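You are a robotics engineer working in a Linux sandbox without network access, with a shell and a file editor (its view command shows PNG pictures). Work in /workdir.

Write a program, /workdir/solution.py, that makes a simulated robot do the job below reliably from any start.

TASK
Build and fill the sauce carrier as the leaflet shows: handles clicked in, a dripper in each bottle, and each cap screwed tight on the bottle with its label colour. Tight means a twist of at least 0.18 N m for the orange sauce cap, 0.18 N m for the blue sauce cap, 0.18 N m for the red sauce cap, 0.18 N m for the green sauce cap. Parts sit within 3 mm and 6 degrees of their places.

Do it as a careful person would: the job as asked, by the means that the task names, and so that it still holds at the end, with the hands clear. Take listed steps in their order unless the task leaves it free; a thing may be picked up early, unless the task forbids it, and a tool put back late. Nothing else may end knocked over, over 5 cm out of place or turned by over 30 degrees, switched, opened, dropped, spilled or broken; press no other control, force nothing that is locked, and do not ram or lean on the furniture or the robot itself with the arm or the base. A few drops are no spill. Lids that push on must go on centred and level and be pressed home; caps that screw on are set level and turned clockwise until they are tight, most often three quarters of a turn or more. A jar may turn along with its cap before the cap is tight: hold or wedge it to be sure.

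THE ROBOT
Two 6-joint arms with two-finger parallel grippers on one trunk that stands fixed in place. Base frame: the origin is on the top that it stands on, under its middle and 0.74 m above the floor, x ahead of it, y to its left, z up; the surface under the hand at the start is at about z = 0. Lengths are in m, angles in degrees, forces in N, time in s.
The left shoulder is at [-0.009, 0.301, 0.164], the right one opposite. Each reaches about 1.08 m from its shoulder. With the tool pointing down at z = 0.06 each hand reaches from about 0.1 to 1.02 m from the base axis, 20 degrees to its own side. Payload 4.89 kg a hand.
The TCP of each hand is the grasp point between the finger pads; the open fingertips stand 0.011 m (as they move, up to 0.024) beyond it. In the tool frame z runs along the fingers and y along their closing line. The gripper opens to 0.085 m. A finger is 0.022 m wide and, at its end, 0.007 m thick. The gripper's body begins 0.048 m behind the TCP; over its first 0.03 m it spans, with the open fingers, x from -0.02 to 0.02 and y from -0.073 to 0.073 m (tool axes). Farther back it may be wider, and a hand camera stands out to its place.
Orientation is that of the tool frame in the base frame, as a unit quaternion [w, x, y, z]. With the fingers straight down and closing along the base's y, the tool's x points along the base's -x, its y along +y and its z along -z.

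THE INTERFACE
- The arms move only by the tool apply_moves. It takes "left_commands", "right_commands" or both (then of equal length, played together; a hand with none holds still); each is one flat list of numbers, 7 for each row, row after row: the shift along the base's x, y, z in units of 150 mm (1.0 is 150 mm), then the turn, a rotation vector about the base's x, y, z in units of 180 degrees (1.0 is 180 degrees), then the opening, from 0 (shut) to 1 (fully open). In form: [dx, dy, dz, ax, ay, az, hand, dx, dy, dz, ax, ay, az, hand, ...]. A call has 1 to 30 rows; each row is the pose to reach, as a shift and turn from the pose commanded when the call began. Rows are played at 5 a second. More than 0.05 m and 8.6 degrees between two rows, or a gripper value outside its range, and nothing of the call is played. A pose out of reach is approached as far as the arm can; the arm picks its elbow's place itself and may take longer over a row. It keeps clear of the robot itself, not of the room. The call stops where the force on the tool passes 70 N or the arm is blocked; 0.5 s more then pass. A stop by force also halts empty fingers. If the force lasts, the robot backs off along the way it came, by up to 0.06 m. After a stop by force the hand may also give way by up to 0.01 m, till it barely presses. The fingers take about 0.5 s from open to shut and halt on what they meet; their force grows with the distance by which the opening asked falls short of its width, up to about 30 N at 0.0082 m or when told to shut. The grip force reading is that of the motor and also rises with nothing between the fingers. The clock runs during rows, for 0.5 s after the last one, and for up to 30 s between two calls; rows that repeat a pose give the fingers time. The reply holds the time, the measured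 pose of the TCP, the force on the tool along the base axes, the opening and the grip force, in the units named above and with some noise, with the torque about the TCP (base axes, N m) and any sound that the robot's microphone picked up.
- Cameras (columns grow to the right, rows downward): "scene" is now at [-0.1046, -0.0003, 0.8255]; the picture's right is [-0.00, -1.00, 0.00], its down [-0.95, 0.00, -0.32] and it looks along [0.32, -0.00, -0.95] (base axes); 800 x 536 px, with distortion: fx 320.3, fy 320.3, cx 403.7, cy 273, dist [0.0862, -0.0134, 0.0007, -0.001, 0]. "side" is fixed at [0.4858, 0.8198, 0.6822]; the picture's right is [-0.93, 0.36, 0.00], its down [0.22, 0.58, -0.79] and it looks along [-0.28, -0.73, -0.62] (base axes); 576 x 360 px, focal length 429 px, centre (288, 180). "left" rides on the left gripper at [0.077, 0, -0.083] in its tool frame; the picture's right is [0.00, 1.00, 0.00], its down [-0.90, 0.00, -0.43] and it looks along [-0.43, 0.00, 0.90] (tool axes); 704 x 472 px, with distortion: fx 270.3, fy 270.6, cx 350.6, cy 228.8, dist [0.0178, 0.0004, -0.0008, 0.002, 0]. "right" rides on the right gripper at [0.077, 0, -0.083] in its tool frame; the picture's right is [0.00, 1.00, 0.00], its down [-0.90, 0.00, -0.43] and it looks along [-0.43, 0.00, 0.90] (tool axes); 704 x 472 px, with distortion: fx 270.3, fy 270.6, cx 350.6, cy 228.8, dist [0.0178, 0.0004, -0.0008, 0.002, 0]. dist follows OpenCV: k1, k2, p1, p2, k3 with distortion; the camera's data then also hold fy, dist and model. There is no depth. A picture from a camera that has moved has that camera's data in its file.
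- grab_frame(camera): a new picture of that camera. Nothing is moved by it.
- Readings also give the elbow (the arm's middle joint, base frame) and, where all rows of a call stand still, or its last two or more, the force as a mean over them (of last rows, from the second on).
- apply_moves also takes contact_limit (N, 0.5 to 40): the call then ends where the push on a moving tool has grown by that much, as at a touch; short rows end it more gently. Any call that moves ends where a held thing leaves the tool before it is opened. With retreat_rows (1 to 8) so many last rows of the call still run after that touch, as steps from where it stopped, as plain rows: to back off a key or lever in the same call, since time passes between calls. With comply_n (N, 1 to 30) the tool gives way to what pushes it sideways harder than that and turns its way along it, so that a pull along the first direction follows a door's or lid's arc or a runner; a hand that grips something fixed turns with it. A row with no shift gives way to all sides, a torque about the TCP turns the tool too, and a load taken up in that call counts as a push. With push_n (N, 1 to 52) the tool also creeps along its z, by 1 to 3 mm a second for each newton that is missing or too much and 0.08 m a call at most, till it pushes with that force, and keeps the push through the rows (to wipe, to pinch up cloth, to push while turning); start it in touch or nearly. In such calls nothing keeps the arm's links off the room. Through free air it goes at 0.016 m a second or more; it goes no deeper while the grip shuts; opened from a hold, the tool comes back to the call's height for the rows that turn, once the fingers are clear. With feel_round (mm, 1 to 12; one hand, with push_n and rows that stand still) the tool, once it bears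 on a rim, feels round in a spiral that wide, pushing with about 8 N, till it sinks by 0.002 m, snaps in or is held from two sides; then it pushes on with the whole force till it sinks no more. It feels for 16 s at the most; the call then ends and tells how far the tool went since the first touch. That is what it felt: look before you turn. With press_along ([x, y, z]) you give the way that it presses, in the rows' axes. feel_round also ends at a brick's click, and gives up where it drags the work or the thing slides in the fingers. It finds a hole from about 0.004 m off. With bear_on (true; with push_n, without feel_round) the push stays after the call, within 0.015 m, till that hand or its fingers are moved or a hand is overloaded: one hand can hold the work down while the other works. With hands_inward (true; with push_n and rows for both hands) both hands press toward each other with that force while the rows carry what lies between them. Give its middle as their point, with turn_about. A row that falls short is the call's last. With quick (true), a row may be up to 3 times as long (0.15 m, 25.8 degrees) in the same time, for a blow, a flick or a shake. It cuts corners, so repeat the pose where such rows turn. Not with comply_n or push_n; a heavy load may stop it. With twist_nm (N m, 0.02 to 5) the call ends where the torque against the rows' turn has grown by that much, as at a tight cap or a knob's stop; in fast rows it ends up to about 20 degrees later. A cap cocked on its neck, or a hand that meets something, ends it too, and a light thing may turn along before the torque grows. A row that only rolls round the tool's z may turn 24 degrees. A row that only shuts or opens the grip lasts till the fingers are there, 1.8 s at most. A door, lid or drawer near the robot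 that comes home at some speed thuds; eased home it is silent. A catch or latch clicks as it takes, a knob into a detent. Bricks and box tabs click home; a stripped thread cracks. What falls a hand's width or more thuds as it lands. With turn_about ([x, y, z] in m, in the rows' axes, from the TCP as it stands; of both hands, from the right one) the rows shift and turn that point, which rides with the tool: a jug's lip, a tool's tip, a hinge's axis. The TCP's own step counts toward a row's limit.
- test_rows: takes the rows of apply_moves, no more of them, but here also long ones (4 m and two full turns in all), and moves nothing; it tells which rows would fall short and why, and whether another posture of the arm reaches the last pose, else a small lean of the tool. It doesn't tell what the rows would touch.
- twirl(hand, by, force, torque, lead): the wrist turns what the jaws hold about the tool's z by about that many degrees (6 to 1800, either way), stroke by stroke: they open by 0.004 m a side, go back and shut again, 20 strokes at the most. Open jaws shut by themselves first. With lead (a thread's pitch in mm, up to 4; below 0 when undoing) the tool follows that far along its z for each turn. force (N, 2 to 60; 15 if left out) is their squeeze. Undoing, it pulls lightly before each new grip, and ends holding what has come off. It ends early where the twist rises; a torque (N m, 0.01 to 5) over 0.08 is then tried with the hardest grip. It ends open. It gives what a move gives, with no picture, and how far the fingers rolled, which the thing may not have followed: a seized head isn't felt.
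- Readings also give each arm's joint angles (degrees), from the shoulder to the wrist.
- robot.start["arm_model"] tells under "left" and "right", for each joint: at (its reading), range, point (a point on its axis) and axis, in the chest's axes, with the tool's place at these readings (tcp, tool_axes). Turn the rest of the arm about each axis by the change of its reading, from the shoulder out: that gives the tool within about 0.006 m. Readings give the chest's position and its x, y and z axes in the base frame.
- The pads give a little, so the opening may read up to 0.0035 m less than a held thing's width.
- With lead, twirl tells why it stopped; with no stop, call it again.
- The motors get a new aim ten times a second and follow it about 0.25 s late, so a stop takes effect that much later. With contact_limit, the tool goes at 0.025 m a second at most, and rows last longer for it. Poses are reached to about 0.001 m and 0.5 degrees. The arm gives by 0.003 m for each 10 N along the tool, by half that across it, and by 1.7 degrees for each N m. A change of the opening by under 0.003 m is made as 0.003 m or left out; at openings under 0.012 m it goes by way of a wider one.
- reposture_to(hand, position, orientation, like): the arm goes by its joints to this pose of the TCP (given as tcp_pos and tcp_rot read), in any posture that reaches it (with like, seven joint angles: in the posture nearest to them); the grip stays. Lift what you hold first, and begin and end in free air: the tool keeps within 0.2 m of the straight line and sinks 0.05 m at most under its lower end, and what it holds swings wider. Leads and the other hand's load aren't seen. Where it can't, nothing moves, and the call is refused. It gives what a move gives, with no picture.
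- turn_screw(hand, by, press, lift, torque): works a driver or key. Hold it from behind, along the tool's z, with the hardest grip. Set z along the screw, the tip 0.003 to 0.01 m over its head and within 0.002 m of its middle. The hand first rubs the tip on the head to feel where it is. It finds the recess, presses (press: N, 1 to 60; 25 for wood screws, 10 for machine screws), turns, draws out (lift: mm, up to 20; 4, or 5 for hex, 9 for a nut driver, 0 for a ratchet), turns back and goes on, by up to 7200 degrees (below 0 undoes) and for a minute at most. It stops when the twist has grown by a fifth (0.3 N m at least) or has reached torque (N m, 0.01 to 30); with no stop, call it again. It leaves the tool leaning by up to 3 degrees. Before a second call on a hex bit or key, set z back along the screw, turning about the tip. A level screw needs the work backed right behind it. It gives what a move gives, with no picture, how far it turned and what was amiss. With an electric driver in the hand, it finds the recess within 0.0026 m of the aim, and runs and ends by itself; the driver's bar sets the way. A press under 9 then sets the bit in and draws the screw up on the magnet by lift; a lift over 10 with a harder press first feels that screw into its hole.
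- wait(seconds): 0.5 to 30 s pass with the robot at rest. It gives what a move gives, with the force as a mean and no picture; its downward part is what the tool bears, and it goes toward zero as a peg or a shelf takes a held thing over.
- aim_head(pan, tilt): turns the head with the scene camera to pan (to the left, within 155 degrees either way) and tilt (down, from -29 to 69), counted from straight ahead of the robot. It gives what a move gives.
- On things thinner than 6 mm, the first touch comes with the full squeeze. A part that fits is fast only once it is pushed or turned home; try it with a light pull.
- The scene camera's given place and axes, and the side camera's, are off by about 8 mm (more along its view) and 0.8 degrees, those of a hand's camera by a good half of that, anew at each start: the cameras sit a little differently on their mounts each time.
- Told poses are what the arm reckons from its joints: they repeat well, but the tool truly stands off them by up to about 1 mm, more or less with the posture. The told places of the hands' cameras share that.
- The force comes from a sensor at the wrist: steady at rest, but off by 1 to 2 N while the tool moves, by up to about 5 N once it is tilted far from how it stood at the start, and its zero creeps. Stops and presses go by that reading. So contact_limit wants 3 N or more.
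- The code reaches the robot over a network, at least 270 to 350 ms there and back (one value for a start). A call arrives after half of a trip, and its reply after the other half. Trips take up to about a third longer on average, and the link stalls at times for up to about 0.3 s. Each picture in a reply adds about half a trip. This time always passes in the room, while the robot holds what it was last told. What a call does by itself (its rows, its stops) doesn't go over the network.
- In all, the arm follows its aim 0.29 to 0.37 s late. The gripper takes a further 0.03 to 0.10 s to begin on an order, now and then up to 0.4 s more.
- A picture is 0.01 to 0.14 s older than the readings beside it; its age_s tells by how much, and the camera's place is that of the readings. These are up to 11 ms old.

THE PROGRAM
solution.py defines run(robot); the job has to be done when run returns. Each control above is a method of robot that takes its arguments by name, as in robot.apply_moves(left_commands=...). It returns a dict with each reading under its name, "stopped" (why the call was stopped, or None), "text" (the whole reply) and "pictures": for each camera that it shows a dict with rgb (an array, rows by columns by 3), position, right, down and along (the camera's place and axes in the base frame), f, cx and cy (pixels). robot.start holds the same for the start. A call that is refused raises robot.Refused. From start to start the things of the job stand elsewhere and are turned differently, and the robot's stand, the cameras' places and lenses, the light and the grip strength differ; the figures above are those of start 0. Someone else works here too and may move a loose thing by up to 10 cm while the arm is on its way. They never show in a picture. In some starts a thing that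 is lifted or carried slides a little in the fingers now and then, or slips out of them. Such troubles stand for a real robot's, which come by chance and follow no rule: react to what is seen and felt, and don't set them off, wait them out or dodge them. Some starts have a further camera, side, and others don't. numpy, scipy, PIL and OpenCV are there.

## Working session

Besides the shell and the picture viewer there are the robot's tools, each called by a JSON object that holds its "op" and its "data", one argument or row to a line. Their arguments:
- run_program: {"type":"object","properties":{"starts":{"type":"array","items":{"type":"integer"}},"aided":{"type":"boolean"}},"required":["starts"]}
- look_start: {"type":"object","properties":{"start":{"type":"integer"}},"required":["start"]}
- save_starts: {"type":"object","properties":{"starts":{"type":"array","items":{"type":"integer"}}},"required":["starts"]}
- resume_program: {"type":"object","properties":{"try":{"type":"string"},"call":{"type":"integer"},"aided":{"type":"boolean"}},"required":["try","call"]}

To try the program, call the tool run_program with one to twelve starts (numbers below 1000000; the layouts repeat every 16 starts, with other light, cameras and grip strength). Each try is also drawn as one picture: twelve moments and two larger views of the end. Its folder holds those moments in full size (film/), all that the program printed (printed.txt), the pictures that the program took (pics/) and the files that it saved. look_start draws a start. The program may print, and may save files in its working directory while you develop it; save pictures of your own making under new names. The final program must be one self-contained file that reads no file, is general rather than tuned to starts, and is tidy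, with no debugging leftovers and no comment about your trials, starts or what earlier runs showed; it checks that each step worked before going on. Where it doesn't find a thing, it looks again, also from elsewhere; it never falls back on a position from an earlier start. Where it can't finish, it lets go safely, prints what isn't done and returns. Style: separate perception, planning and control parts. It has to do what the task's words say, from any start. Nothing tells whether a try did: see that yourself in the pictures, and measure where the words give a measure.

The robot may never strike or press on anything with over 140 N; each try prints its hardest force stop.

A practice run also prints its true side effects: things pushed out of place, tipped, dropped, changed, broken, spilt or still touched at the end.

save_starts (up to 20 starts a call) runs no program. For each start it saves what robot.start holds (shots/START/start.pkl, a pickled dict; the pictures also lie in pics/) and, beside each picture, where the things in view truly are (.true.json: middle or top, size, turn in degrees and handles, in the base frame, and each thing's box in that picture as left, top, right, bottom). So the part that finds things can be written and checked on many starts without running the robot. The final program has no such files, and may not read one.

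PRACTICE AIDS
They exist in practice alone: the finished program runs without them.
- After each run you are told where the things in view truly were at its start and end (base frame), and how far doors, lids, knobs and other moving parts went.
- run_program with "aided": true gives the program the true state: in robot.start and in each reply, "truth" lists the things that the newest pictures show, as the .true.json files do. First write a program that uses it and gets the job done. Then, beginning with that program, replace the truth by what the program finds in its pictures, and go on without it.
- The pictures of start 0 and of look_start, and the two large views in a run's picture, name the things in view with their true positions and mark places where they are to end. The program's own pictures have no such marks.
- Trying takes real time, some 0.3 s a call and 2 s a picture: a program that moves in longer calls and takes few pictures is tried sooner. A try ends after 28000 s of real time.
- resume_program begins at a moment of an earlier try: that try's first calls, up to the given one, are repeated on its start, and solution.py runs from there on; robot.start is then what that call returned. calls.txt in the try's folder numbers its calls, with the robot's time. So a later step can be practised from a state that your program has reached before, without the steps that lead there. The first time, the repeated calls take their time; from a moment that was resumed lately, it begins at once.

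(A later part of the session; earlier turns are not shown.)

View /workdir/runs/045_start260/film.png

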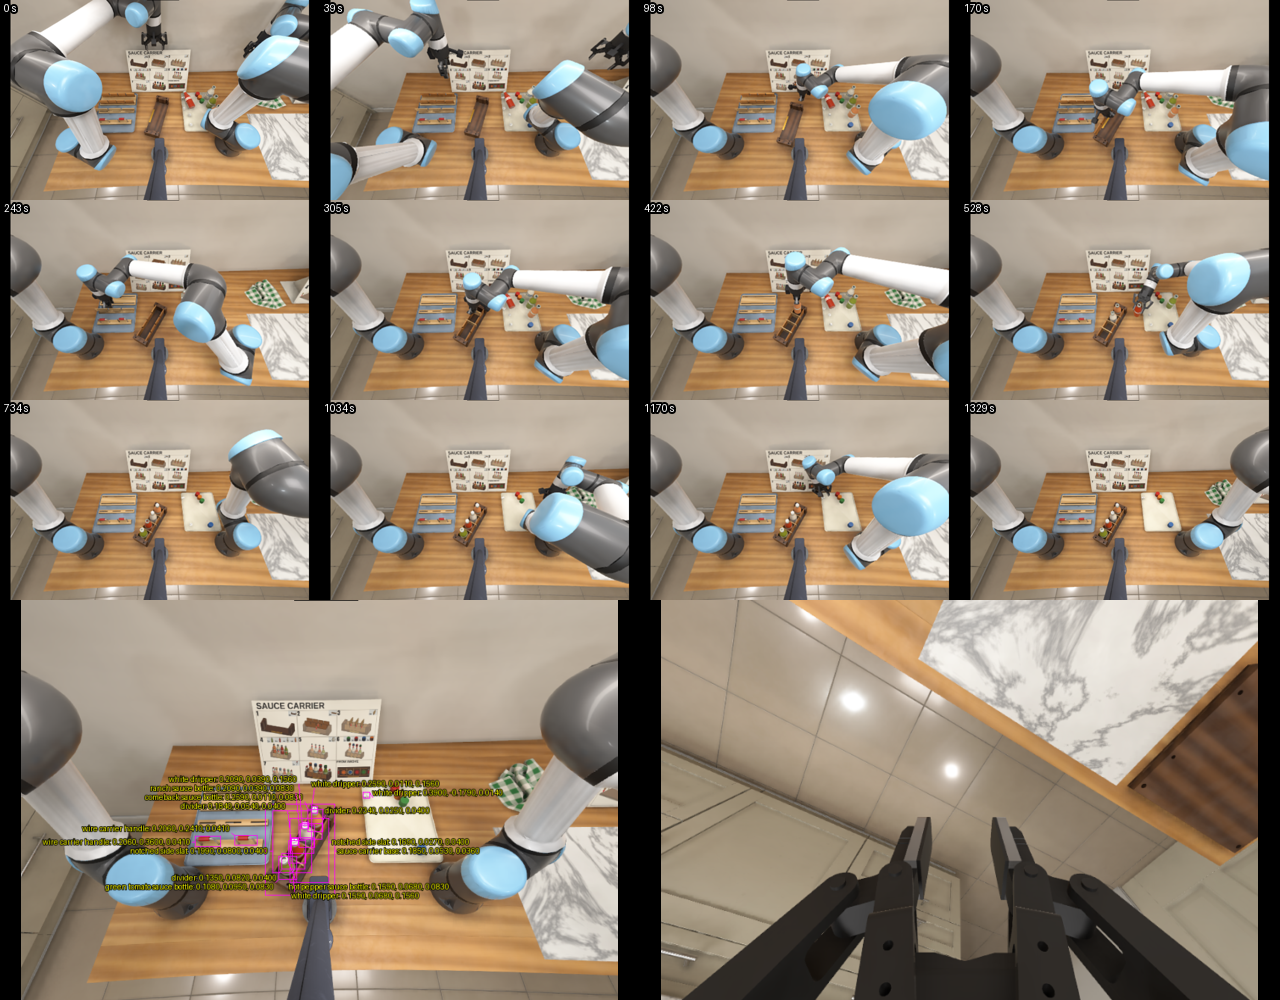

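```bash
cd /workdir && cat src/d_vision.py
```

```text
# ======================================================================================
# Perception: pictures, and fitting a shape's edges to them
# ======================================================================================

NOMINAL_MOUNT = shift([0.077, 0, -0.083]) @ turn(Y * -25.5 * DEG) @ turn(Z * 90 * DEG)

PAD_TINT = (0.11, 0.125)

# Ranges of hue (degrees), saturation and brightness (relative to the picture's).
COLOUR_RANGES = {
    "walnut": ((-25, 30), (0.10, 0.62), (0.2, 0.95)),
    "slate": ((130, 260), (0.02, 0.42), (0.5, 1.6)),
    "white": ((0, 360), (0, 0.32), (0.72, 9)),
    "wood": ((18, 44), (0.25, 0.9), (0.45, 1.7)),
    "orange": ((15, 38), (0.2, 0.92), (0.5, 9)),
    "red": ((-15, 21), (0.4, 1), (0.35, 9)),
    "green": ((43, 165), (0.16, 1), (0.3, 9)),
    "blue": ((200, 245), (0.3, 1), (0.25, 9)),
}


def sample(image, pixels, method=cv2.INTER_LINEAR):
    """Reads an image at any array of (column, row) positions; outside it reads zero."""
    count = pixels[..., 0].size
    padded = np.zeros((count // 1024 + 1, 1024, 2), np.float32)
    padded.reshape(-1, 2)[:count] = pixels.reshape(-1, 2)
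    values = cv2.remap(image, padded, None, method).reshape(padded.size // 2, -1)
    return values[:count].reshape(pixels.shape[:-1] + image.shape[2:])


def trust_in(contrast):
    return contrast ** 2 / (contrast ** 2 + 0.04 ** 2)


class Picture:
    """What a camera delivered: its lens, and the edges and colours in the image."""

    def __init__(self, frame, gains=(1, 1, 1)):
        self.focal = np.array([frame["f"], frame.get("fy", frame["f"])])
        self.centre = np.array([frame["cx"], frame["cy"]])
        self.distortion = np.asarray(frame.get("dist", np.zeros(5)), float)
        self.rgb = cv2.GaussianBlur(np.float32(np.multiply(frame["rgb"], gains)), (0, 0), 0.7)
        self.size = np.array(self.rgb.shape[1::-1])
        self.slopes = [cv2.Scharr(self.rgb, -1, *order, scale=1 / 32) for order in ((1, 0), (0, 1))]
        self.level = cv2.GaussianBlur(self.rgb.mean(axis=2), (0, 0), 4) + 40

    def pixels_of(self, local):
        """Projects points that are given in the camera's frame."""
        depth = np.maximum(local[..., 2], 0.005)
        x, y = local[..., 0] / depth, local[..., 1] / depth
        k1, k2, p1, p2, _ = self.distortion
        r2 = np.minimum(x * x + y * y, 3.5)
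        scale = 1 + k1 * r2 + k2 * r2 * r2 + np.clip(2 * p1 * y + 2 * p2 * x, -0.1, 0.1)
        return np.stack([x * scale + p2 * r2, y * scale + p1 * r2], -1) * self.focal + self.centre

    def edge_strength(self, pixels, normals):
        """The change of colour per pixel across and along the given edges."""
        dx, dy = (sample(slope, pixels, cv2.INTER_CUBIC) for slope in self.slopes)
        nx, ny = normals[..., :1], normals[..., 1:]
        return length(dx * nx + dy * ny), length(dy * nx - dx * ny)

    def edges(self):
        """The pixels on edges, with the edges' directions and how far they are trusted."""
        dx, dy = self.slopes
        xx, xy, yy = (np.einsum("ijk,ijk->ij", *pair) for pair in ((dx, dx), (dx, dy), (dy, dy)))
        contrast = np.sqrt(np.hypot(xx - yy, 2 * xy)) / self.level
        strong = contrast > 0.015
        pixels = np.argwhere(strong)[:, ::-1]
        angles = 0.5 * np.arctan2(2 * xy[strong], (xx - yy)[strong])
        across = np.c_[np.cos(angles), np.sin(angles)]
        peak = contrast[strong] >= np.maximum(sample(contrast, pixels + across),
                                              sample(contrast, pixels - across))
        return pixels[peak], angles[peak] + np.pi / 2, trust_in(contrast[strong][peak])

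    @cached_property
    def nearness(self):
        """How near an edge lies, by coarseness (0 to 3), direction (0 to 7), row and column."""
        pixels, angles, trust = self.edges()
        maps = np.zeros((4, 8, *self.size[::-1]), np.uint8)
        for index in range(8):
            lines = np.zeros(self.size[::-1], np.float32)
            apart = np.abs(wrapped(2 * angles - index * np.pi / 4)) / 2
            lines[pixels[:, 1], pixels[:, 0]] = trust * np.clip(2 - apart / (15 * DEG), 0, 1)
            fine = cv2.convertScaleAbs(cv2.GaussianBlur(lines, (0, 0), 1.6), alpha=4 * 255)
            for coarseness, size in enumerate((1, 3, 7, 15)):
                maps[coarseness, index] = cv2.dilate(fine, np.ones((size, size), np.uint8))
        return maps

    def rough_support(self, points, tangents, poses_in_camera, coarseness=0):
        """How well edges back up each outline point (columns) in each of many poses (rows)."""
        pixels = self.pixels_of(apply(poses_in_camera, points))
        along = self.pixels_of(apply(poses_in_camera, points + MM * tangents)) - pixels
        direction = np.round(np.arctan2(along[..., 1], along[..., 0]) * 8 / np.pi).astype(int) % 8
        column, row = np.moveaxis(np.clip(np.round(pixels), 0, self.size - 1).astype(int), -1, 0)
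        return self.nearness[coarseness, direction, row, column] / 255, pixels

    @cached_property
    def colour_masks(self):
        hue, saturation, value = cv2.split(cv2.cvtColor(self.rgb, cv2.COLOR_RGB2HSV))
        value /= np.percentile(value[::4, ::4], 70)
        return {name: ((hue - h0) % 360 <= h1 - h0) & (s0 <= saturation) & (saturation <= s1)
                & (v0 <= value) & (value <= v1)
                for name, ((h0, h1), (s0, s1), (v0, v1)) in COLOUR_RANGES.items()}

    def has_colour(self, colours, pixels):
        mask = np.any([self.colour_masks[colour] for colour in colours], axis=0)
        return sample(mask.astype(np.uint8), pixels, cv2.INTER_NEAREST) > 0


@dataclass
class View:
    """A picture, its camera's pose, and the (shape, pose) pairs known to be in the way."""
    picture: Picture
    pose: np.ndarray
    screens: tuple = ()

    @property
    def eye(self):
        return self.pose[:3, 3]

    def past(self, things):
        """The same view, with these things in the way too."""
        screens = [(thing.kind.shape, thing.pose) for thing in things]
        return View(self.picture, self.pose, (*self.screens, *screens))

    def project(self, points):
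        return self.picture.pixels_of(apply(inverse(self.pose), points))

    def shows(self, points, border=3):
        """Which points lie inside the picture and behind none of its screens."""
        pixels = self.project(points)
        seen = np.all((pixels >= border) & (pixels < self.picture.size - border), axis=-1)
        seen &= (points - self.eye) @ self.pose[:3, 2] > 0.02
        short_of_points = points + 2.5 * MM * unit(self.eye - points)
        for shape, pose in self.screens:
            back = inverse(pose)
            seen[seen] = ~shape.hides(apply(back, self.eye), apply(back, short_of_points[seen]), MM)
        return seen

    @cached_property
    def open_pixels(self):
        """A map of the pixels that no screen covers, for quick tests. Flat screens don't count."""
        mask = np.ones(self.picture.size[::-1], np.uint8)
        for shape, pose in self.screens:
            for corners in (apply(pose, solid.corners) for solid in shape.solids):
                if corners[:, 2].max() > 0.025 and ((corners - self.eye) @ self.pose[:3, 2]).max() > 0:
                    pixels = np.clip(self.project(corners), -2e4, 2e4).astype(np.int32)
                    cv2.fillConvexPoly(mask, cv2.convexHull(pixels), 0)
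        return mask

    def share(self, values, pixels, least=0.6):
        """The mean of each row's values at open pixels; it fades as fewer than `least` are open."""
        seen = sample(self.open_pixels, pixels, cv2.INTER_NEAREST)
        return (values * seen).mean(axis=-1) / np.maximum(seen.mean(axis=-1), least)


class EdgeMatch:
    """The edges that one view shows near the outline of one shape."""

    STEP = 0.5

    def __init__(self, view, shape, pose, spread_px):
        points, tangents = shape.outline(apply(inverse(pose), view.eye))
        seen = view.shows(apply(pose, points))
        self.picture, self.points, self.spread = view.picture, points[seen], spread_px
        self.in_sight = seen.mean()
        self.pixels = view.project(apply(pose, self.points))
        along = view.project(apply(pose, self.points + tangents[seen] * shape.spacing)) - self.pixels
        self.weights = np.minimum(length(along) / 3, 1)
        self.normals = unit(along[:, ::-1] * [-1, 1])
        reach = np.ceil(2.5 * spread_px) + 1
        steps = np.arange(-reach, reach + self.STEP, self.STEP)
        probes = self.pixels[:, None] + steps[:, None] * self.normals[:, None]
        across, beside = view.picture.edge_strength(probes, self.normals[:, None])
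        before, here, after = across[:, :-2], across[:, 1:-1], across[:, 2:]
        peak = (here > before) & (here >= after) & (here > 2 * beside[:, 1:-1])
        bend = np.where(peak, before - 2 * here + after, -1)
        self.offsets = steps[1:-1] + peak * self.STEP * 0.5 * (before - after) / bend
        self.trust = trust_in(peak * here / sample(view.picture.level, self.pixels)[:, None])

    def moved(self, pose_in_camera):
        """How far each outline point moves across its edge if the shape has this pose."""
        pixels = self.picture.pixels_of(apply(pose_in_camera, self.points))
        return np.sum((pixels - self.pixels) * self.normals, axis=1)

    def pull(self, moved=0.0):
        """For each point: how far the likely edge lies off, and how well it is supported."""
        gaps = self.offsets - np.reshape(moved, (-1, 1))
        likelihood = self.trust * np.exp(-0.5 * (gaps / self.spread) ** 2)
        sharp = likelihood ** 2
        return (sharp * gaps).sum(axis=1) / (sharp.sum(axis=1) + 1e-12), likelihood.max(axis=1)

    @property
    def mean_support(self):
        return self.weights @ self.pull()[1] / (self.weights.sum() + 1)

    @property
    def support(self):
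        return support_of([self])


def support_of(matches):
    """The share of the outlines in sight that lies on edges, in the direction where it is least."""
    whole, backed = np.eye(2), np.zeros((2, 2))
    for match in matches:
        weighted = match.normals.T * match.weights
        whole += weighted @ match.normals
        backed += weighted * match.pull()[1] @ match.normals
    return np.linalg.eigvals(np.linalg.solve(whole, backed)).real.min()


def fit_edges(pairs, poses_in_camera, sigmas, spreads_px=(4, 2, 1.2, 0.8)):
    """Finds the parameters that lay the shapes' outlines onto the edges in their views.

    `pairs` lists (view, shape); `poses_in_camera(parameters)` gives a pose for each pair;
    `sigmas` tells how far each parameter is expected to stray from zero.
    """
    sigmas = np.asarray(sigmas, float)
    free = np.diag(sigmas)[sigmas > 0]
    state = np.zeros(len(free))
    for spread in spreads_px:
        matches = [EdgeMatch(view, shape, view.pose @ pose, spread)
                   for (view, shape), pose in zip(pairs, poses_in_camera(state @ free))]
        probes = [poses_in_camera(state @ free + 0.01 * direction) for direction in free]
        slopes = [np.stack([match.moved(probe[index]) / 0.01 for probe in probes], axis=1)
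                  for index, match in enumerate(matches)]
        step = np.zeros(len(free))
        for _ in range(6):
            normal, gradient = np.eye(len(free)), -(state + step)
            for match, slope in zip(matches, slopes):
                gaps, support = match.pull(slope @ step)
                weights = match.weights * support / (support + 0.3)
                normal += slope.T @ (slope * weights[:, None])
                gradient += slope.T @ (gaps * weights)
            step += np.linalg.solve(normal, gradient)
        state += step
    return state @ free


def measure_mount(pictures):
    """Finds where a hand's camera sits on the tool, from the open fingers in its pictures."""
    offsets = grid(np.arange(-12, 12.1, 1.2), np.arange(-12, 12.1, 1.2), np.arange(-24, 24.1, 2))
    mounts = NOMINAL_MOUNT @ shift(offsets * MM)
    sketch = OPEN_FINGERS.points[::2], OPEN_FINGERS.tangents[::2]
    support = sum(picture.rough_support(*sketch, inverse(mounts))[0].mean(axis=1) for picture in pictures)
    pairs = [(View(picture, np.eye(4)), OPEN_FINGERS) for picture in pictures]
    fits = []
    for rough in mounts[np.argsort(-support)[:5]]:
        step = fit_edges(pairs, lambda step: [inverse(nudged(rough, step))] * len(pairs),
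                         [2 * MM] * 3 + [0.5 * DEG] * 3)
        fits.append(nudged(rough, step))
    return max(fits, key=lambda fit: sum(EdgeMatch(*pair, inverse(fit), 1).mean_support for pair in pairs))


def tint_of(view, points):
    """The logarithms of red over green and of green over blue at these points."""
    levels = np.log(sample(view.picture.rgb, view.project(points)) + 10)
    return np.median(-np.diff(levels, axis=1), axis=0)


def measure_gains(pictures, mount):
    """The gains of red, green and blue that take out the colour cast which the open fingers show."""
    pads = grid(np.linspace(-8, 8, 5), (-42.6, 42.6), np.linspace(-21, 7, 8)) * MM
    cast = np.mean([tint_of(View(picture, mount), pads) for picture in pictures], axis=0) - PAD_TINT
    return np.exp([-cast[0], 0, cast[1]]) ** 0.8
```

```bash
cd /workdir && cat src/e_finding.py
```

```text
# ======================================================================================
# Perception: finding things and keeping track of them
# ======================================================================================

CLOSE_SUPPORT, SURE_SUPPORT = 0.32, 0.42
NEAR_OFFSETS = np.r_[[0 * Z], circle(4) * 3 * MM]
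FAR_OFFSETS = np.r_[circle(8) * 8 * MM, circle(14) * 14 * MM]
QUICK_SEARCH, THOROUGH_SEARCH = 1.2e5, 2e6


@lru_cache(maxsize=None)
def sketch_of(shape, direction):
    """About eighty outline points and their tangents, as seen from this direction."""
    points, tangents = shape.outline(shape.middle + 0.35 * unit(np.array(direction, float)))
    chosen = np.unique(np.linspace(0, len(points) - 1, 80).astype(int))
    return points[chosen], tangents[chosen]


def colour_share(view, kind, colours, poses):
    pixels = view.project(apply(poses, kind.skin * MM))
    return view.share(view.picture.has_colour(colours, pixels), pixels)


def rough_scores(view, kind, colours, poses, coarseness):
    """How well colours and edges agree with a thing in each of the poses."""
    scores = colour_share(view, kind, colours, poses)
    scores[scores < 0.55] = 0
    eyes = apply(inverse(poses), [view.eye])[:, 0]
    directions = np.round(3 * unit(eyes - kind.shape.middle))
    for direction in np.unique(directions[scores > 0], axis=0):
        alike = np.all(directions == direction, axis=1) & (scores > 0)
        scores[alike] *= view.share(*view.picture.rough_support(
            *sketch_of(kind.shape, tuple(direction)), inverse(view.pose) @ poses[alike], coarseness))
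    return scores


def likely_poses(view, kind, colours, rest, area, floor_at, effort):
    """Searches an area (middle, radius), coarse to fine, for things in one resting pose.

    The best poses come first. None come if it would take more than `effort` trials.
    """
    radius = length(apply(rest, kind.shape.corners)[:, :2]).max()
    on_end = is_upright(rest)
    coarsest = int(np.clip(np.round(np.log2(radius / 0.02)), 1, 3))
    step = 2 * MM * 2 ** coarsest
    yaws = np.arange(0, 2 * np.pi / (len(kind.spins) if on_end else 1), step / radius)
    turns = not (kind.is_round and on_end)
    span = step * np.arange(-(area[1] // step), area[1] // step + 1)
    places = grid(span, span, [0]) + area[0] * [1, 1, 0]
    places = places[length(places - view.eye) < kind.sight]
    around = np.r_[0.2 * circle(4), 0.6 * circle(6)] * radius + apply(rest, kind.skin * MM)[:, 2].mean() * Z
    pixels = view.project(places[:, None] + around)
    places = places[view.share(view.picture.has_colour(colours, pixels), pixels) > 0]
    states = (places[:, None] + np.outer(yaws if turns else [0], Z)).reshape(-1, 3)
    for coarseness in range(coarsest, -1, -1):
        if not 0 < len(states) < effort:
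            return np.zeros((0, 4, 4))
        poses = standing(np.c_[states[:, :2], floor_at(states)], states[:, 2]) @ rest
        scores = np.concatenate([rough_scores(view, kind, colours, poses[first:first + 20000], coarseness)
                                 for first in range(0, len(poses), 20000)])
        kept = np.argsort(-scores)[:min(1000, np.sum(scores > 0.33 * kind.least_support[0]))]
        halves = np.array([-0.5, 0.5]) * MM * 2 ** coarseness
        states = (states[kept, None] + grid(halves, halves, halves / radius if turns else [0])).reshape(-1, 3)
    return poses[kept]


def distinct(poses, points, gap, count):
    """The first few poses that put the points at least `gap` from where the earlier ones do."""
    chosen = []
    while len(poses) and len(chosen) < count:
        chosen.append(poses[0])
        poses = poses[length(apply(poses, points) - apply(poses[0], points)).max(axis=1) > gap]
    return chosen


def right_way_round(view, kind, pose):
    """Whether the end that faces the camera has a dark hole just if it should. None if that can't be seen."""
    if not kind.hole:
        return True
    ends = apply(pose, [0 * Z, kind.shape.bounds.high * Z])
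    nearer = np.argmin(length(ends - view.eye))
    sight = view.eye - ends[nearer]
    if abs(unit(sight) @ pose[:3, 2]) < 0.3:
        return None
    end_with_hole, rim = kind.hole
    across = unit(np.cross(pose[:3, 2], sight))
    middles = ends[nearer] + grid(*[np.linspace(-MM, MM, 5)] * 2) @ [across, np.cross(across, unit(sight))]
    left, middle, right = (sample(view.picture.rgb, view.project(middles + side * rim * MM * across)).mean(axis=1)
                           for side in (-1, 0, 1))
    return bool(np.any(middle < 0.86 * np.minimum(left, right)) == (nearer == end_with_hole))


def sighting(view, kind, pose, settled, expected=False):
    """The thing that the view shows at about this pose, or None. Less will do where it is expected.

    `settled(kind, pose)` tells how a thing that lies about there rests on the ground. One that lies
    so that its ends can't be told apart is doubted.
    """
    lying = not is_upright(pose)
    least_support = kind.least_support[lying] * (0.72 if expected else 1)
    yaw_sigma = 3 * DEG if lying or not kind.is_round else 0
    to_camera = inverse(view.pose)
    if lying:
        before, after = apply(np.array([pose, settled(kind, pose)]), [kind.shape.middle])[:, 0]
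        pose = settled(kind, shift((view.eye - before) * (after - before)[2] / max((view.eye - before)[2], 0.1)) @ pose)
    for _ in range(1 + lying):
        pose = nudged(pose, fit_edges([(view, kind.shape)], lambda step: [to_camera @ nudged(pose, step)],
                                      [5 * MM, 5 * MM, 0, 0, 0, yaw_sigma], (2.5, 1.4, 0.8)))
        pose = settled(kind, pose) if lying else pose
    match = EdgeMatch(view, kind.shape, pose, 1)
    skin = apply(pose, kind.skin * MM)
    skin = skin[view.shows(skin)]
    if (match.support < least_support or match.in_sight < kind.least_in_sight or len(skin) < 2
            or view.picture.has_colour(kind.colours, view.project(skin)).mean() < 0.5):
        return None
    way_round = right_way_round(view, kind, pose)
    if way_round is False:
        if not lying:
            return None
        pose = settled(kind, pose @ shift(2 * kind.shape.middle) @ turn(np.pi * X))
    return Thing(kind, pose, (tint_of(view, skin),), match.support, match.weights.sum(),
                 doubted=lying and way_round is None and not expected)


def fit_together(views, things, motion, sigma, spreads_px):
    """Refines the level motion that lays the things, as one body, onto the edges in their views.

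    Gives the support and the motion.
    """
    pivot = shift(things[0].middle)
    turns = not (things[0].kind.is_round and is_upright(things[0].pose))

    def moved(step):
        return nudged(pivot, step) @ inverse(pivot) @ motion

    pairs = [(view, thing.kind.shape) for view, thing in zip(views, things)]
    motion = moved(fit_edges(pairs, lambda step: inverse(views[0].pose) @ moved(step) @ [t.pose for t in things],
                             sigma * np.array([1, 1, 0, 0, 0, 10 * turns]), spreads_px))
    return support_of([EdgeMatch(*pair, motion @ thing.pose, 1.2) for pair, thing in zip(pairs, things)]), motion


def pose_in_hand(view, kind, tool_pose, as_grasped):
    """The held part's pose in the tool frame, as the hand's camera shows it.

    The part may have slid down between the pads, and a handle's round legs may have twisted there.
    Either has to show clearly.
    """
    by_its_faces = kind in PLATES and abs(as_grasped[1, 1]) > 0.9
    shape = kind.shape.crosswise if by_its_faces else kind.shape
    sigmas = [0.5 * MM, 0.5 * MM, 0.4 * MM, 0, 0, 2.5 * DEG * (kind is HANDLE)]

    def fitted(slide):
        pose = raised(tool_pose @ as_grasped, -slide)
        step = fit_edges([(view, shape)], lambda step: [inverse(view.pose) @ nudged(pose, step)], sigmas,
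                         (3, 2, 1.2) if kind is HANDLE else (2, 1.2))
        support = EdgeMatch(view, shape, nudged(pose, step), 1).mean_support
        twist = step[5] * (abs(step[5]) > 0.8 * DEG)
        return support - 0.14 if slide else max(support, 0.3), slide, twist

    _, slide, twist = max(map(fitted, np.arange(0, 23, 1.5) * MM))
    return inverse(tool_pose) @ nudged(tool_pose @ as_grasped, np.r_[-min(slide, 0.012) * Z, twist * Z])


def stances(pose, carrier):
    """The poses that a thing may have about here: in a tray's socket it can lean to either side."""
    if carrier is None or carrier.kind not in TRAYS:
        return [pose]
    leans = turn(np.outer(SOCKET_LEANS, carrier.pose[:3, 1]) * DEG)
    return shift(apply(pose, 7 * MM * Z)) @ leans @ standing(-7 * MM * Z, yaw_of(pose))


def face_plate_forward(view, base):
    """Turns the base's pose so that its brass plate is on its -y side. False if no plate shows."""
    plate = grid(np.linspace(-35, 35, 9), (-43, -40), [13]) * MM
    strips = [apply(base.pose, plate * [1, sign, 1]) for sign in (1, -1)]
    front, back = (np.median(sample(view.picture.rgb, view.project(strip))[:, 1]) for strip in strips)
    if back > front:
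        base.pose = base.pose @ turn(np.pi * Z)
    return min(view.shows(strip).mean() for strip in strips) > 0.8 and max(front, back) > 1.2 * min(front, back)


class Scene:
    """What is known of the things on the table. `phantoms` are sightings that a grasp belied."""

    def __init__(self):
        self.things, self.phantoms = [], []

    def all_of(self, *kinds):
        return [thing for thing in self.things if thing.kind in kinds]

    def sure_of(self, *kinds):
        return [thing for thing in self.all_of(*kinds) if not thing.doubted]

    def besides(self, *things):
        return [thing for thing in self.things if not thing.doubted and thing not in things]

    def riders_of(self, carrier):
        return [thing for thing in self.things if thing.carrier is carrier]

    def missing(self, *kinds):
        return [kind for kind in kinds if len(self.sure_of(kind)) < kind.count]

    def lacking(self, *kinds):
        """The missing kinds that hold up the work: where parts are all alike, one at hand will do."""
        return [kind for kind in self.missing(*kinds)
                if kind.tints or not any(thing.state == LOOSE for thing in self.sure_of(kind))]

    def floor_at(self, places):
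        heights = np.zeros(len(places))
        for tray in self.all_of(*TRAYS):
            local = apply(inverse(tray.pose), places * [1, 1, 0] + TRAY_FLOOR * Z)
            heights[tray.kind.shape.bounds.distance(local) < 0] = TRAY_FLOOR
        return heights

    def ground_at(self, places):
        """The heights of the table and the trays, with their rims and racks."""
        heights = np.zeros(len(places))
        for tray in self.all_of(*TRAYS):
            local = apply(inverse(tray.pose), places)
            for box in tray.kind.shape.solids:
                heights = np.maximum(heights, box.high[2] * (box.beyond(local)[:, :2].max(axis=1) < -0.7 * MM))
        return heights

    def settled(self, kind, pose):
        """The pose in which a part that lies about so rests on the ground: with its weight lowest."""
        along = unit(pose[:3, 2] * [1, 1, 0])
        ways = np.array([along, np.cross(Z, along) * (not kind.is_round)])
        for most_tilt in 0.3, 0.2, 0.05:
            points, centre = apply(pose, kind.shape.surface), apply(pose, kind.shape.centroid)
            rises = np.c_[np.ones(len(points)), (points - centre) @ ways.T]
            rise, *tilts = linprog([1, 0, 0], -rises, points[:, 2] - self.ground_at(points),
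                                   bounds=[(-1, 1)] + [(-most_tilt, most_tilt)] * 2).x
            pose = shift(centre + rise * Z) @ turn(np.cross(tilts @ ways, Z)) @ shift(-centre) @ pose
        return pose

    def move(self, thing, pose):
        """Notes a thing's new pose. What it carries goes along with it."""
        for rider in self.riders_of(thing):
            self.move(rider, pose @ inverse(thing.pose) @ rider.pose)
        thing.pose = pose

    def sockets_for(self, kind):
        """The poses of the tray's sockets for this kind that hold nothing known."""
        poses = [tray.pose @ standing([x * MM, y * MM, TRAY_FLOOR], yaw * DEG)
                 for tray in self.all_of(kind.tray) for x, y, yaw in kind.sockets]
        return [pose for pose in poses if not any(map(Thing(kind, pose).overlaps, self.sure_of(kind)))]

    def presumed(self):
        """What may yet stand in the sockets, for the kinds that have not all been found."""
        return [Thing(kind, pose) for kind in PARTS if len(self.all_of(kind)) < kind.count
                for pose in self.sockets_for(kind) if not self._lie_by(pose, self.all_of(kind))]

    @staticmethod
    def _lie_by(socket, things):
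        return any(length((thing.middle - socket[:3, 3])[:2]) < 0.04 for thing in things)

    def haunts(self, *kinds):
        """The areas (middle, radius) where missing things of these kinds are most likely."""
        return ([(thing.middle * [1, 1, 0], 0.13) for thing in self.all_of(*kinds) if thing.doubted]
                + [(tray.middle, 0.16) for tray in self.all_of(*(kind.tray for kind in kinds))])

    def update(self, view, widen=0.0):
        """Checks the loose things that the view should show, and searches it for missing ones."""
        for kind in KINDS:
            for thing in self.all_of(kind):
                if thing.state == LOOSE and not thing.carrier:
                    self.check(view, thing)
            self._tell_sauces_apart(kind)
            if self.missing(kind):
                self._seek(view, kind, widen)

    def check(self, view, thing):
        """Corrects the pose of a thing that stands free, or marks it as doubted."""
        view, kind = view.past(self.besides(thing)), thing.kind
        distance = length(thing.middle - view.eye)
        in_sight = EdgeMatch(view, kind.shape, thing.pose, 1).in_sight if distance < kind.sight else 0
        if in_sight < kind.least_in_sight:
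            return
        sunk = (kind in PARTS and is_upright(thing.pose)) * (self.floor_at(thing.middle[None])[0] - thing.pose[2, 3])
        seen = sighting(view, kind, raised(thing.pose, sunk), self.settled, expected=not thing.doubted)
        if seen is None:
            thing.doubted |= kind in PARTS and distance < 0.8 * kind.sight and in_sight > kind.least_in_sight + 0.15
            return
        if thing.doubted or abs(sunk) > MM or seen.extent * seen.support > 0.85 * thing.extent * thing.support:
            self.move(thing, seen.pose)
            thing.extent, thing.support = seen.extent, seen.support
        thing.tints += seen.tints
        thing.doubted = seen.doubted

    def measure(self, view, thing):
        """Corrects a thing's pose from a close look. False if it is not there.

        Parts that sit snugly in a carrier have many edges that look alike, so they and the
        carrier are first fitted as one. One that is racked is taken to be there if its tray is.
        """
        whole = thing.carrier if thing.carrier and thing.kind.sockets else thing
        group = [whole] + [rider for rider in self.riders_of(whole) if rider.kind.sockets and not rider.doubted]
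        views = [view.past(self.besides(member)) for member in group]
        fits = [fit_together(views, group, shift(offset), 4 * MM, (2.5, 1.4, 0.8)) for offset in NEAR_OFFSETS]
        if whole.kind is BASE and max(support for support, _ in fits) < SURE_SUPPORT:
            fits += [fit_together(views, group, shift(offset), 4 * MM, (2.5, 1.4, 0.8)) for offset in FAR_OFFSETS]
        support, motion = max(fits, key=lambda fit: fit[0] - 10 * length(apply(fit[1], thing.middle) - thing.middle))
        own_support, own_pose = self._fit_alone(view, thing, motion)
        if thing is not whole and whole.kind not in TRAYS:
            support = own_support
        least_support = min(CLOSE_SUPPORT, 0.6 * thing.kind.least_support[0] if is_upright(own_pose) else 1)
        if support < least_support or right_way_round(view, thing.kind, own_pose) is False:
            thing.doubted = thing.state == LOOSE and not self.riders_of(thing)
            return False
        self.move(whole, motion @ whole.pose)
        self.move(thing, own_pose if is_upright(own_pose) else self.settled(thing.kind, own_pose))
        thing.doubted = False
        return True

    def refer_to(self, view, carrier):
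        """Measures a carrier anew, leaving the things that stand loosely in it where they were seen."""
        loose = [(rider, rider.pose) for rider in self.riders_of(carrier) if not rider.kind.sockets]
        self.measure(view, carrier)
        for rider, pose in loose:
            self.move(rider, pose)

    def disbelieve(self, thing):
        """Notes that this thing could not be taken where it was seen."""
        self.phantoms.append(Thing(thing.kind, thing.pose))
        thing.doubted = True

    def believe_lying(self, *kinds):
        """Takes things whose ends could not be told apart to lie as they seemed to, till a close look tells."""
        for thing in self.all_of(*kinds):
            if thing.kind.hole and not is_upright(thing.pose):
                thing.doubted = False

    def _fit_alone(self, view, thing, motion):
        """The support and the pose of a thing in its likeliest stance, after about this motion."""
        view, fits = view.past(self.besides(thing)), []
        for leaning, stance in enumerate(stances(thing.pose, thing.carrier)):
            sigma, spreads = (MM, (2, 1.2, 0.8)) if leaning else (0.5 * MM, (1.2, 0.8))
            support, own_motion = fit_together([view], [Thing(thing.kind, stance)], motion, sigma, spreads)
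            fits.append((support - 0.1 if leaning else max(support, 0.3), support, own_motion @ stance))
        return max(fits, key=lambda fit: fit[0])[1:]

    def _seek(self, view, kind, widen):
        lost = [thing for thing in self.all_of(kind) if thing.doubted]
        for socket, tray in itertools.product(self.sockets_for(kind), self.all_of(kind.tray)):
            if widen or self._lie_by(socket, lost):
                self._seek_in_socket(view, kind, stances(socket, tray), tray)
            elif len(self.all_of(kind)) < kind.count:
                self._seek_in_socket(view, kind, [socket], tray)
        if widen or lost or not kind.sockets:
            for middle, radius in self.haunts(kind):
                self._search(view, kind, (middle, radius + widen), THOROUGH_SEARCH)
        if kind.tray is None:
            self._search(view, kind, (view.eye, kind.sight), THOROUGH_SEARCH if widen else QUICK_SEARCH)
        if not self.missing(*TRAYS) and not self.all_of(LEAFLET):
            corners = np.vstack([tray.corners for tray in self.all_of(*TRAYS)])
            behind_trays = [corners[:, 0].max() + 0.015, (corners[:, 1].min() + corners[:, 1].max()) / 2, 0]
            self.things.append(Thing(LEAFLET, shift(behind_trays)))

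    def _seek_in_socket(self, view, kind, poses, tray):
        for pose in poses:
            seen = sighting(view.past(self.besides()), kind, pose, self.settled, expected=True)
            if seen and length(seen.pose[:3, 3] - pose[:3, 3]) < 5 * MM:
                seen.pose, seen.carrier = poses[0], tray
                self._add(seen)
                return

    def _search(self, view, kind, area, effort):
        floor_at = self.floor_at if kind in PARTS else lambda places: np.zeros(len(places))
        found = {thing.sauce for thing in self.sure_of(kind)}
        palettes = [([colour for colour, sauce in zip(kind.colours, SAUCES) if sauce not in found], effort)]
        palettes += [([colour], effort / 5) for colour, sauce in zip(kind.colours, SAUCES) if sauce in found]
        likely_rests = [rest for rest in kind.resting_poses if apply(rest, kind.shape.middle)[2] < 0.1]
        for rest, (colours, trials) in itertools.product(likely_rests, palettes):
            if not self.missing(kind):
                return
            clear_view = view.past(self.besides())
            poses = likely_poses(clear_view, kind, colours, rest, area, floor_at, trials)
            seen = []
            for spot in distinct(poses, [kind.shape.middle], 0.02, kind.count + 2):
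                nearby = poses[length(apply(poses - spot, [kind.shape.middle])[:, 0]) <= 0.02]
                tries = [sighting(clear_view, kind, pose, self.settled)
                         for pose in distinct(nearby, kind.shape.bounds.corners, 4 * MM, 3)]
                seen.append(max(filter(None, tries), key=lambda thing: thing.support, default=None))
            for thing in sorted(filter(None, seen), key=lambda thing: -thing.support):
                if kind is not BASE or face_plate_forward(clear_view, thing):
                    self._add(thing)

    def _add(self, new):
        rivals = self.besides() if new.kind in PARTS else self.sure_of(*FIXTURES)
        belied = [old for old in self.phantoms
                  if old.kind is new.kind and max(length(old.middle - new.middle), length(old.top - new.top)) < 0.008]
        if (not self.missing(new.kind) or len(belied) > 1
                or any(new.overlaps(thing) for thing in rivals if thing is not new.carrier)):
            return
        alike = self.all_of(new.kind)
        stale = [thing for thing in alike if thing.doubted]
        if len(alike) == new.kind.count or any(new.overlaps(thing) for thing in stale):
            old = min(stale, key=lambda thing: length(thing.middle - new.middle))
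            self.move(old, new.pose)
            vars(old).update(vars(new))
        else:
            self.things.append(new)
        self._tell_sauces_apart(new.kind)

    def _tell_sauces_apart(self, kind):
        """Gives the loose things of a kind the sauces that are left, so that their tints agree best."""
        things = [thing for thing in self.sure_of(kind) if thing.state == LOOSE]
        taken = [thing.sauce for thing in self.sure_of(kind) if thing.state != LOOSE]
        if kind.tints and things:
            unlike = cdist([np.median(thing.tints, axis=0) for thing in things], kind.tints, "sqeuclidean")
            for row, column in zip(*linear_sum_assignment(unlike + 100 * np.isin(SAUCES, taken))):
                things[row].sauce = SAUCES[column]
```

```bash
cd /workdir && sed -n 70,185p src/i_job.py; cat dev/util.py
```

```text
            hand.gains = measure_gains(pictures, hand.mount)
            self.look_at(hand)

    def find(self, *kinds):
        """Looks from one place after another till no thing of these kinds is lacking."""
        looks = []
        while self.scene.lacking(*kinds):
            lacking = self.scene.lacking(*kinds)
            if len(looks) == 20:
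                self.scene.believe_lying(*lacking)
                raise Setback("it can't find: " + ", ".join(kind.name for kind in lacking))
            target = self.planner.next_target(lacking, looks)
            hand = self.go_to_see(target, max(kind.viewing_distance for kind in lacking),
                                  [view.eye for view, _ in looks])
            looks.append((self.view_from(hand), target))
            self.scene.update(looks[-1][0], widen=0.02 * max(len(looks) - 6, 0))

    def go_to_see(self, target, nearest, earlier_eyes):
        for side, posture in self.planner.viewpoints(target, nearest, earlier_eyes)[:6]:
            try:
                self.go(self.hands[side], posture)
                return self.hands[side]
            except Setback as setback:
                print(f"Trying another viewpoint: {setback}.")
        raise Setback("no viewpoint can be reached")

    def stand_before(self, hand, thing, grip, opening):
        """Brings the hand to a little short of a grip on a thing, from where it can take a close look."""
        hand.opening = min(opening, FULLY_OPEN)
        self.go(hand, hand.posture_for(backed_off(thing.pose @ grip, STAND_OFF)))
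        if abs(hand.width - hand.opening) > 3 * MM:
            hand.set_opening(opening)

    def grasp(self, thing, transfer):
        """Shuts the transfer's hand on a thing. Gives the thing's pose in the tool frame."""
        hand, pinch = self.hands[transfer.side], transfer.pinch
        self.stand_before(hand, thing, transfer.grip, pinch.opening)
        self.look_at(hand, thing)
        hand.close_in(backed_off(thing.pose @ transfer.grip, 2 * MM * pinch.by_feel))
        if pinch.by_feel:
            hand.set_opening((pinch.width + 3.5) * MM)
            hand.touch_down(6 * MM)
            hand.glide(raised(hand.pose, -1.2 * MM))
            hand.set_opening(pinch.width * MM, gripping=True)
        planned = inverse(transfer.grip)
        miss = difference(inverse(hand.pose) @ thing.pose, planned)
        if not hand.pinch(pinch.width * MM):
            self.scene.disbelieve(thing)
            raise Setback(f"the fingers did not close on the {thing.kind.name}")
        on_its_shoulder = pinch.by_feel and thing.kind not in PLATES
        return nudged(planned, miss * [1, 0, not on_its_shoulder, 0, 1, 0])

    def pick_up(self, part, transfer):
        """Grasps and lifts a part. If it slides far between the pads, it goes straight back down."""
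        hand, pose_in_tool = self.hands[transfer.side], self.grasp(part, transfer)
        self.origin, grasp = (part.pose, part.carrier), hand.pose
        hand.hold(part, pose_in_tool)
        hand.glide(raised(grasp, LIFT))
        self.look_at(hand)
        if (hand.pose @ pose_in_tool - part.pose)[2, 3] > INSECURE_SLIDE:
            hand.touch_down(LIFT + 3 * MM)
            if hand.height - grasp[2, 3] > INSECURE_SLIDE / 2:
                self.release(hand, *self.origin)
                raise Setback(f"the {part.kind.name} slid in the fingers")
            hand.hold(part, pose_in_tool)
            hand.glide(raised(grasp, LIFT))
        return hand

    def hover_over(self, hand, goal, height):
        self.go(hand, hand.posture_for(raised(goal @ inverse(hand.load_pose), height)))

    def hand_over(self, giver, transfer):
        """Brings the load to where the other hand takes it. Gives that hand."""
        part, onward, taker = giver.load, transfer.onward, self.hands[transfer.onward.side]
        self.hover_over(giver, transfer.goal @ transfer.spin, 0)
        grip = part.pose @ inverse(transfer.spin) @ onward.grip
        taker.set_opening(onward.pinch.opening)
        self.move(taker, taker.posture_for(backed_off(grip, STAND_OFF)))
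        taker.close_in(grip)
        if not taker.pinch(onward.pinch.width * MM):
            taker.back_off()
            raise Setback(f"the other hand did not close on the {part.kind.name}")
        giver.let_go()
        taker.hold(part, inverse(onward.grip))
        self.origin = next(((socket, tray) for tray in self.scene.all_of(part.kind.tray)
                            for socket in self.scene.sockets_for(part.kind)), self.origin)
        giver.back_off()
        return taker

    @staticmethod
    def lower_load(hand, goal, height):
        """Lowers the load from a height above its goal. Tells at what height it bears, or None."""
        aim = goal @ inverse(hand.load_pose)
        if not hand.glide(raised(aim, height), CAREFUL, contact_limit=5):
            hand.settle_at(raised(aim, height))
            if not (hand.load.kind is SLAT and hand.wiggle_in() or hand.touch_down(height + 0.016)):
                return None
        return hand.height - aim[2, 3]

    def slide_in(self, hand, goal, depth, slack, offsets):
        """Slides the load down a seat till it bears within `slack` of its goal.

        Where it bears on an edge, it is lifted and tried at the next offset. If none will do,
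        it ends above the seat again and gives False.
        """
        height = depth
        hand.glide(raised(goal @ inverse(hand.load_pose), depth + 0.014), CAREFUL)
        for trial in trial_poses(hand.load.kind, goal, hand.pose, offsets):
            height = self.lower_load(hand, trial, height + 3 * MM)
            if height is None:
                break
            if height < slack:
                return True
            hand.glide(raised(hand.pose, 3 * MM))
        hand.glide(raised(hand.pose, goal[2, 3] + depth + HOVER - hand.load.pose[2, 3]))
        return False
import pickle, numpy as np, sys, time, glob
sys.path.insert(0,'/workdir/dev')
from lib import *
from rect import rect, sheet
np.set_printoptions(precision=2,suppress=True,linewidth=200)
U=np.r_[[MM]*3,[DEG]*3]
def dataset(s,tags=('survey',),run='014'):
    truth,log=pickle.load(open(f'/workdir/runs/{run}_start{s}/views.pkl','rb'))
    M={side:measure_mount([Picture(l[2]) for l in [l for l in log if l[1]==side][1:3]]) for side in ('left','right')}
    V=[View(Picture(l[2]),l[3][l[1]][0]@M[l[1]],[(hand_shape(.085),l[3][l[1]][0])]) for l in log if l[0] in tags]
    return truth,V
def rv(v,o,u,w,ur,vr,s,grid=10,gamma=1): return rect({'rgb':v.picture.rgb},o,u,w,ur,vr,s,grid,gamma,v.project)
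def dimfit(obs, groups, spread=1.2):
    """obs: (view, shape, pose); groups: name -> f(points mm)-> displacement per mm"""
    A=[];ms=[]
    for v,sh,P in obs:
        m=EdgeMatch(v,sh,P,1.6)
        J=np.stack([np.sum((v.project(apply(P,m.points+f(m.points*1000)*1e-4))-m.pixels)*m.normals,1)*10 for f in groups.values()],1)
        A.append(J); ms.append(m)
    x=np.zeros(len(groups))
    for it in range(12):
        N=np.eye(len(x))*.5; g=-x*.5
        for J,m in zip(A,ms):
            m.spread=spread*(1.6 if it<5 else 1); gap,sup=m.pull(J@x); w=m.weights*sup/(sup+.3)
            N+=J.T@(J*w[:,None]); g+=J.T@(gap*w)
        x+=np.linalg.solve(N,g)
    sd=np.sqrt(np.diag(np.linalg.inv(N)))
    print('  '.join(f'{k}:{a:+.2f}({s:.2f})' for k,a,s in zip(groups,x,sd)))
def coord(ax,val,cond=lambda p:True):
    def f(p):
        d=np.zeros_like(p); v=np.abs(p[:,ax]) if ax<2 else p[:,ax]
        d[:,ax]=(np.abs(v-val)<1e-3)*cond(p)*(np.sign(p[:,ax]) if ax<2 else 1); return d
    return f
def overlay(v,items,sc=2,crop=None,gamma=.7):
    im=cv2.resize((255*(v.picture.rgb.clip(0,255)/255)**gamma).astype(np.uint8),None,fx=sc,fy=sc,interpolation=cv2.INTER_CUBIC)
    for sh,P in items:
        m=EdgeMatch(v,sh,P,1); gap,sup=m.pull()
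        for (x,y),s in zip((m.pixels+.5)*sc-.5,sup):
            c=(0,255,0) if s>.25 else (255,0,255)
            if sc>=2: cv2.circle(im,(int(round(x*16)),int(round(y*16))),12,c,-1,cv2.LINE_AA,4)
            else: im[int(round(y)),int(round(x))]=c
    if crop: im=im[int(crop[1]*sc):int(crop[3]*sc),int(crop[0]*sc):int(crop[2]*sc)]
    return im
import json
from PIL import Image
MOUNTS=pickle.load(open('/workdir/dev/mounts.pkl','rb'))
def pic3(run,name,width=None):
    f=glob.glob(f'/workdir/runs/{run}_start3/pics/{name}_*.json')[0]; c=json.load(open(f)); c['rgb']=np.array(Image.open(f[:-4]+'png').convert('RGB'))
    side='left' if 'left' in f else 'right'
    T=shift(-np.array({'left':[1.23,-.43,-.25],'right':[.36,-.19,-.08]}[side])*MM)@told_camera_pose(c)@inverse(NOMINAL_MOUNT)
    v=View(Picture(c),T@MOUNTS[3,side],[(hand_shape(width),T)] if width is not None else []); v.tool=T; return v
def true_things(truth,caps=True):
    out=[]
    for t in truth:
        n=t['name']; k=[K for w,K in(('base',BASE),('slat',SLAT),('divider',DIVIDER),('handle',HANDLE),('bottle',BOTTLE),('dripper',DRIPPER),(' cap',CAP)) if w in n]
        if not k: continue
        k=k[0]; c=[c for w,c in(('comeback','orange'),('ranch','blue'),('pepper','red'),('green','green'),('orange','orange'),('blue','blue'),('red ','red')) if w in n]
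        P=standing(t['centre'],t['yaw']*DEG)@shift(-k.shape.middle)
        th=Thing(k,P,sauce=c[0] if c else ''); th.tilt=t.get('tilt',0); out.append(th)
    b=[t for t in out if t.kind is BOTTLE and t.sauce=='green']
    if caps and b:
        for dx,c in((-.07,'green'),(0,'orange'),(.07,'red')):
            th=Thing(CAP,shift([dx,.075,0])@b[0].pose,sauce=c); th.tilt=0; out.append(th)
    return out

def told_camera_pose(picture):
    pose = shift(picture["position"])
    pose[:3, :3] = Rotation.from_matrix(np.c_[picture["right"], picture["down"], picture["along"]]).as_matrix()
    return pose

def looks(run):
    out=[]; f=open(f'/workdir/runs/{run}/looks.pkl','rb')
    while True:
        try: out.append(pickle.load(f))
        except EOFError: break
    files=sorted(glob.glob(f'/workdir/runs/{run}/pics/*.json'))
    metas=[(x,json.load(open(x))) for x in files]
    for l in out:
        c=[x for x,m in metas if l['side'] in x.split('/')[-1] and np.allclose(m['position'],l['frame']['position'],atol=1e-6) and np.allclose(m['along'],l['frame']['along'],atol=1e-6)]
        l['file']=c[0][:-4]+'png' if c else None
    return out
KN={k.name:k for k in KINDS+(LEAFLET,)}
def things_of(l):
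    T=[Thing(**{**{('tints' if k=='tint' else k):((v,) if k=='tint' else v) for k,v in t.items()},'kind':KN[t['kind']]}) for t in l['things']]
    for t in T: t.carrier=None if t.carrier is None else T[t.carrier]
    return T
def view_of(l):
    fr=dict(l['frame']); fr['rgb']=np.array(Image.open(l['file']).convert('RGB')); h=l['hands'][l['side']]
    screens=[(shape_of(CAMERA_POLE),np.eye(4))]
    for side,a in l['hands'].items():
        L=Linkage(a['shoulder']); c=L.capsules(L.postures(a['pose'][None]))[0]
        screens+=[(shape_of(c[:3] if side==l['side'] else c),np.eye(4)),(hand_shape(a['width']),a['pose'])]
    return View(Picture(fr,h.get('gains',(1,1,1))),h['pose']@h['mount'],tuple(screens))
def save(name,*ims,cols=None):
    h=max(i.shape[0] for i in ims); w=max(i.shape[1] for i in ims); cols=cols or len(ims); rows=(len(ims)+cols-1)//cols
    W=np.zeros((h*rows,w*cols,3),np.uint8)
    for k,i in enumerate(ims): W[k//cols*h:k//cols*h+i.shape[0],k%cols*w:k%cols*w+i.shape[1]]=i
    Image.fromarray(W).save(f'/workdir/pics/{name}.png')
_LC={}
def look(run,n):
    if run not in _LC: _LC[run]=looks(run)
    return next(l for l in _LC[run] if l['n']==n)
def planner_of(l):
    sc=Scene(); sc.things=things_of(l); L={a:Linkage(h['shoulder']) for a,h in l['hands'].items()}
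    post={a:L[a].postures(h['pose'][None])[0] for a,h in l['hands'].items()}
    P=Planner(sc,L,lambda a:post[a]); P.post=post; return sc,P
```

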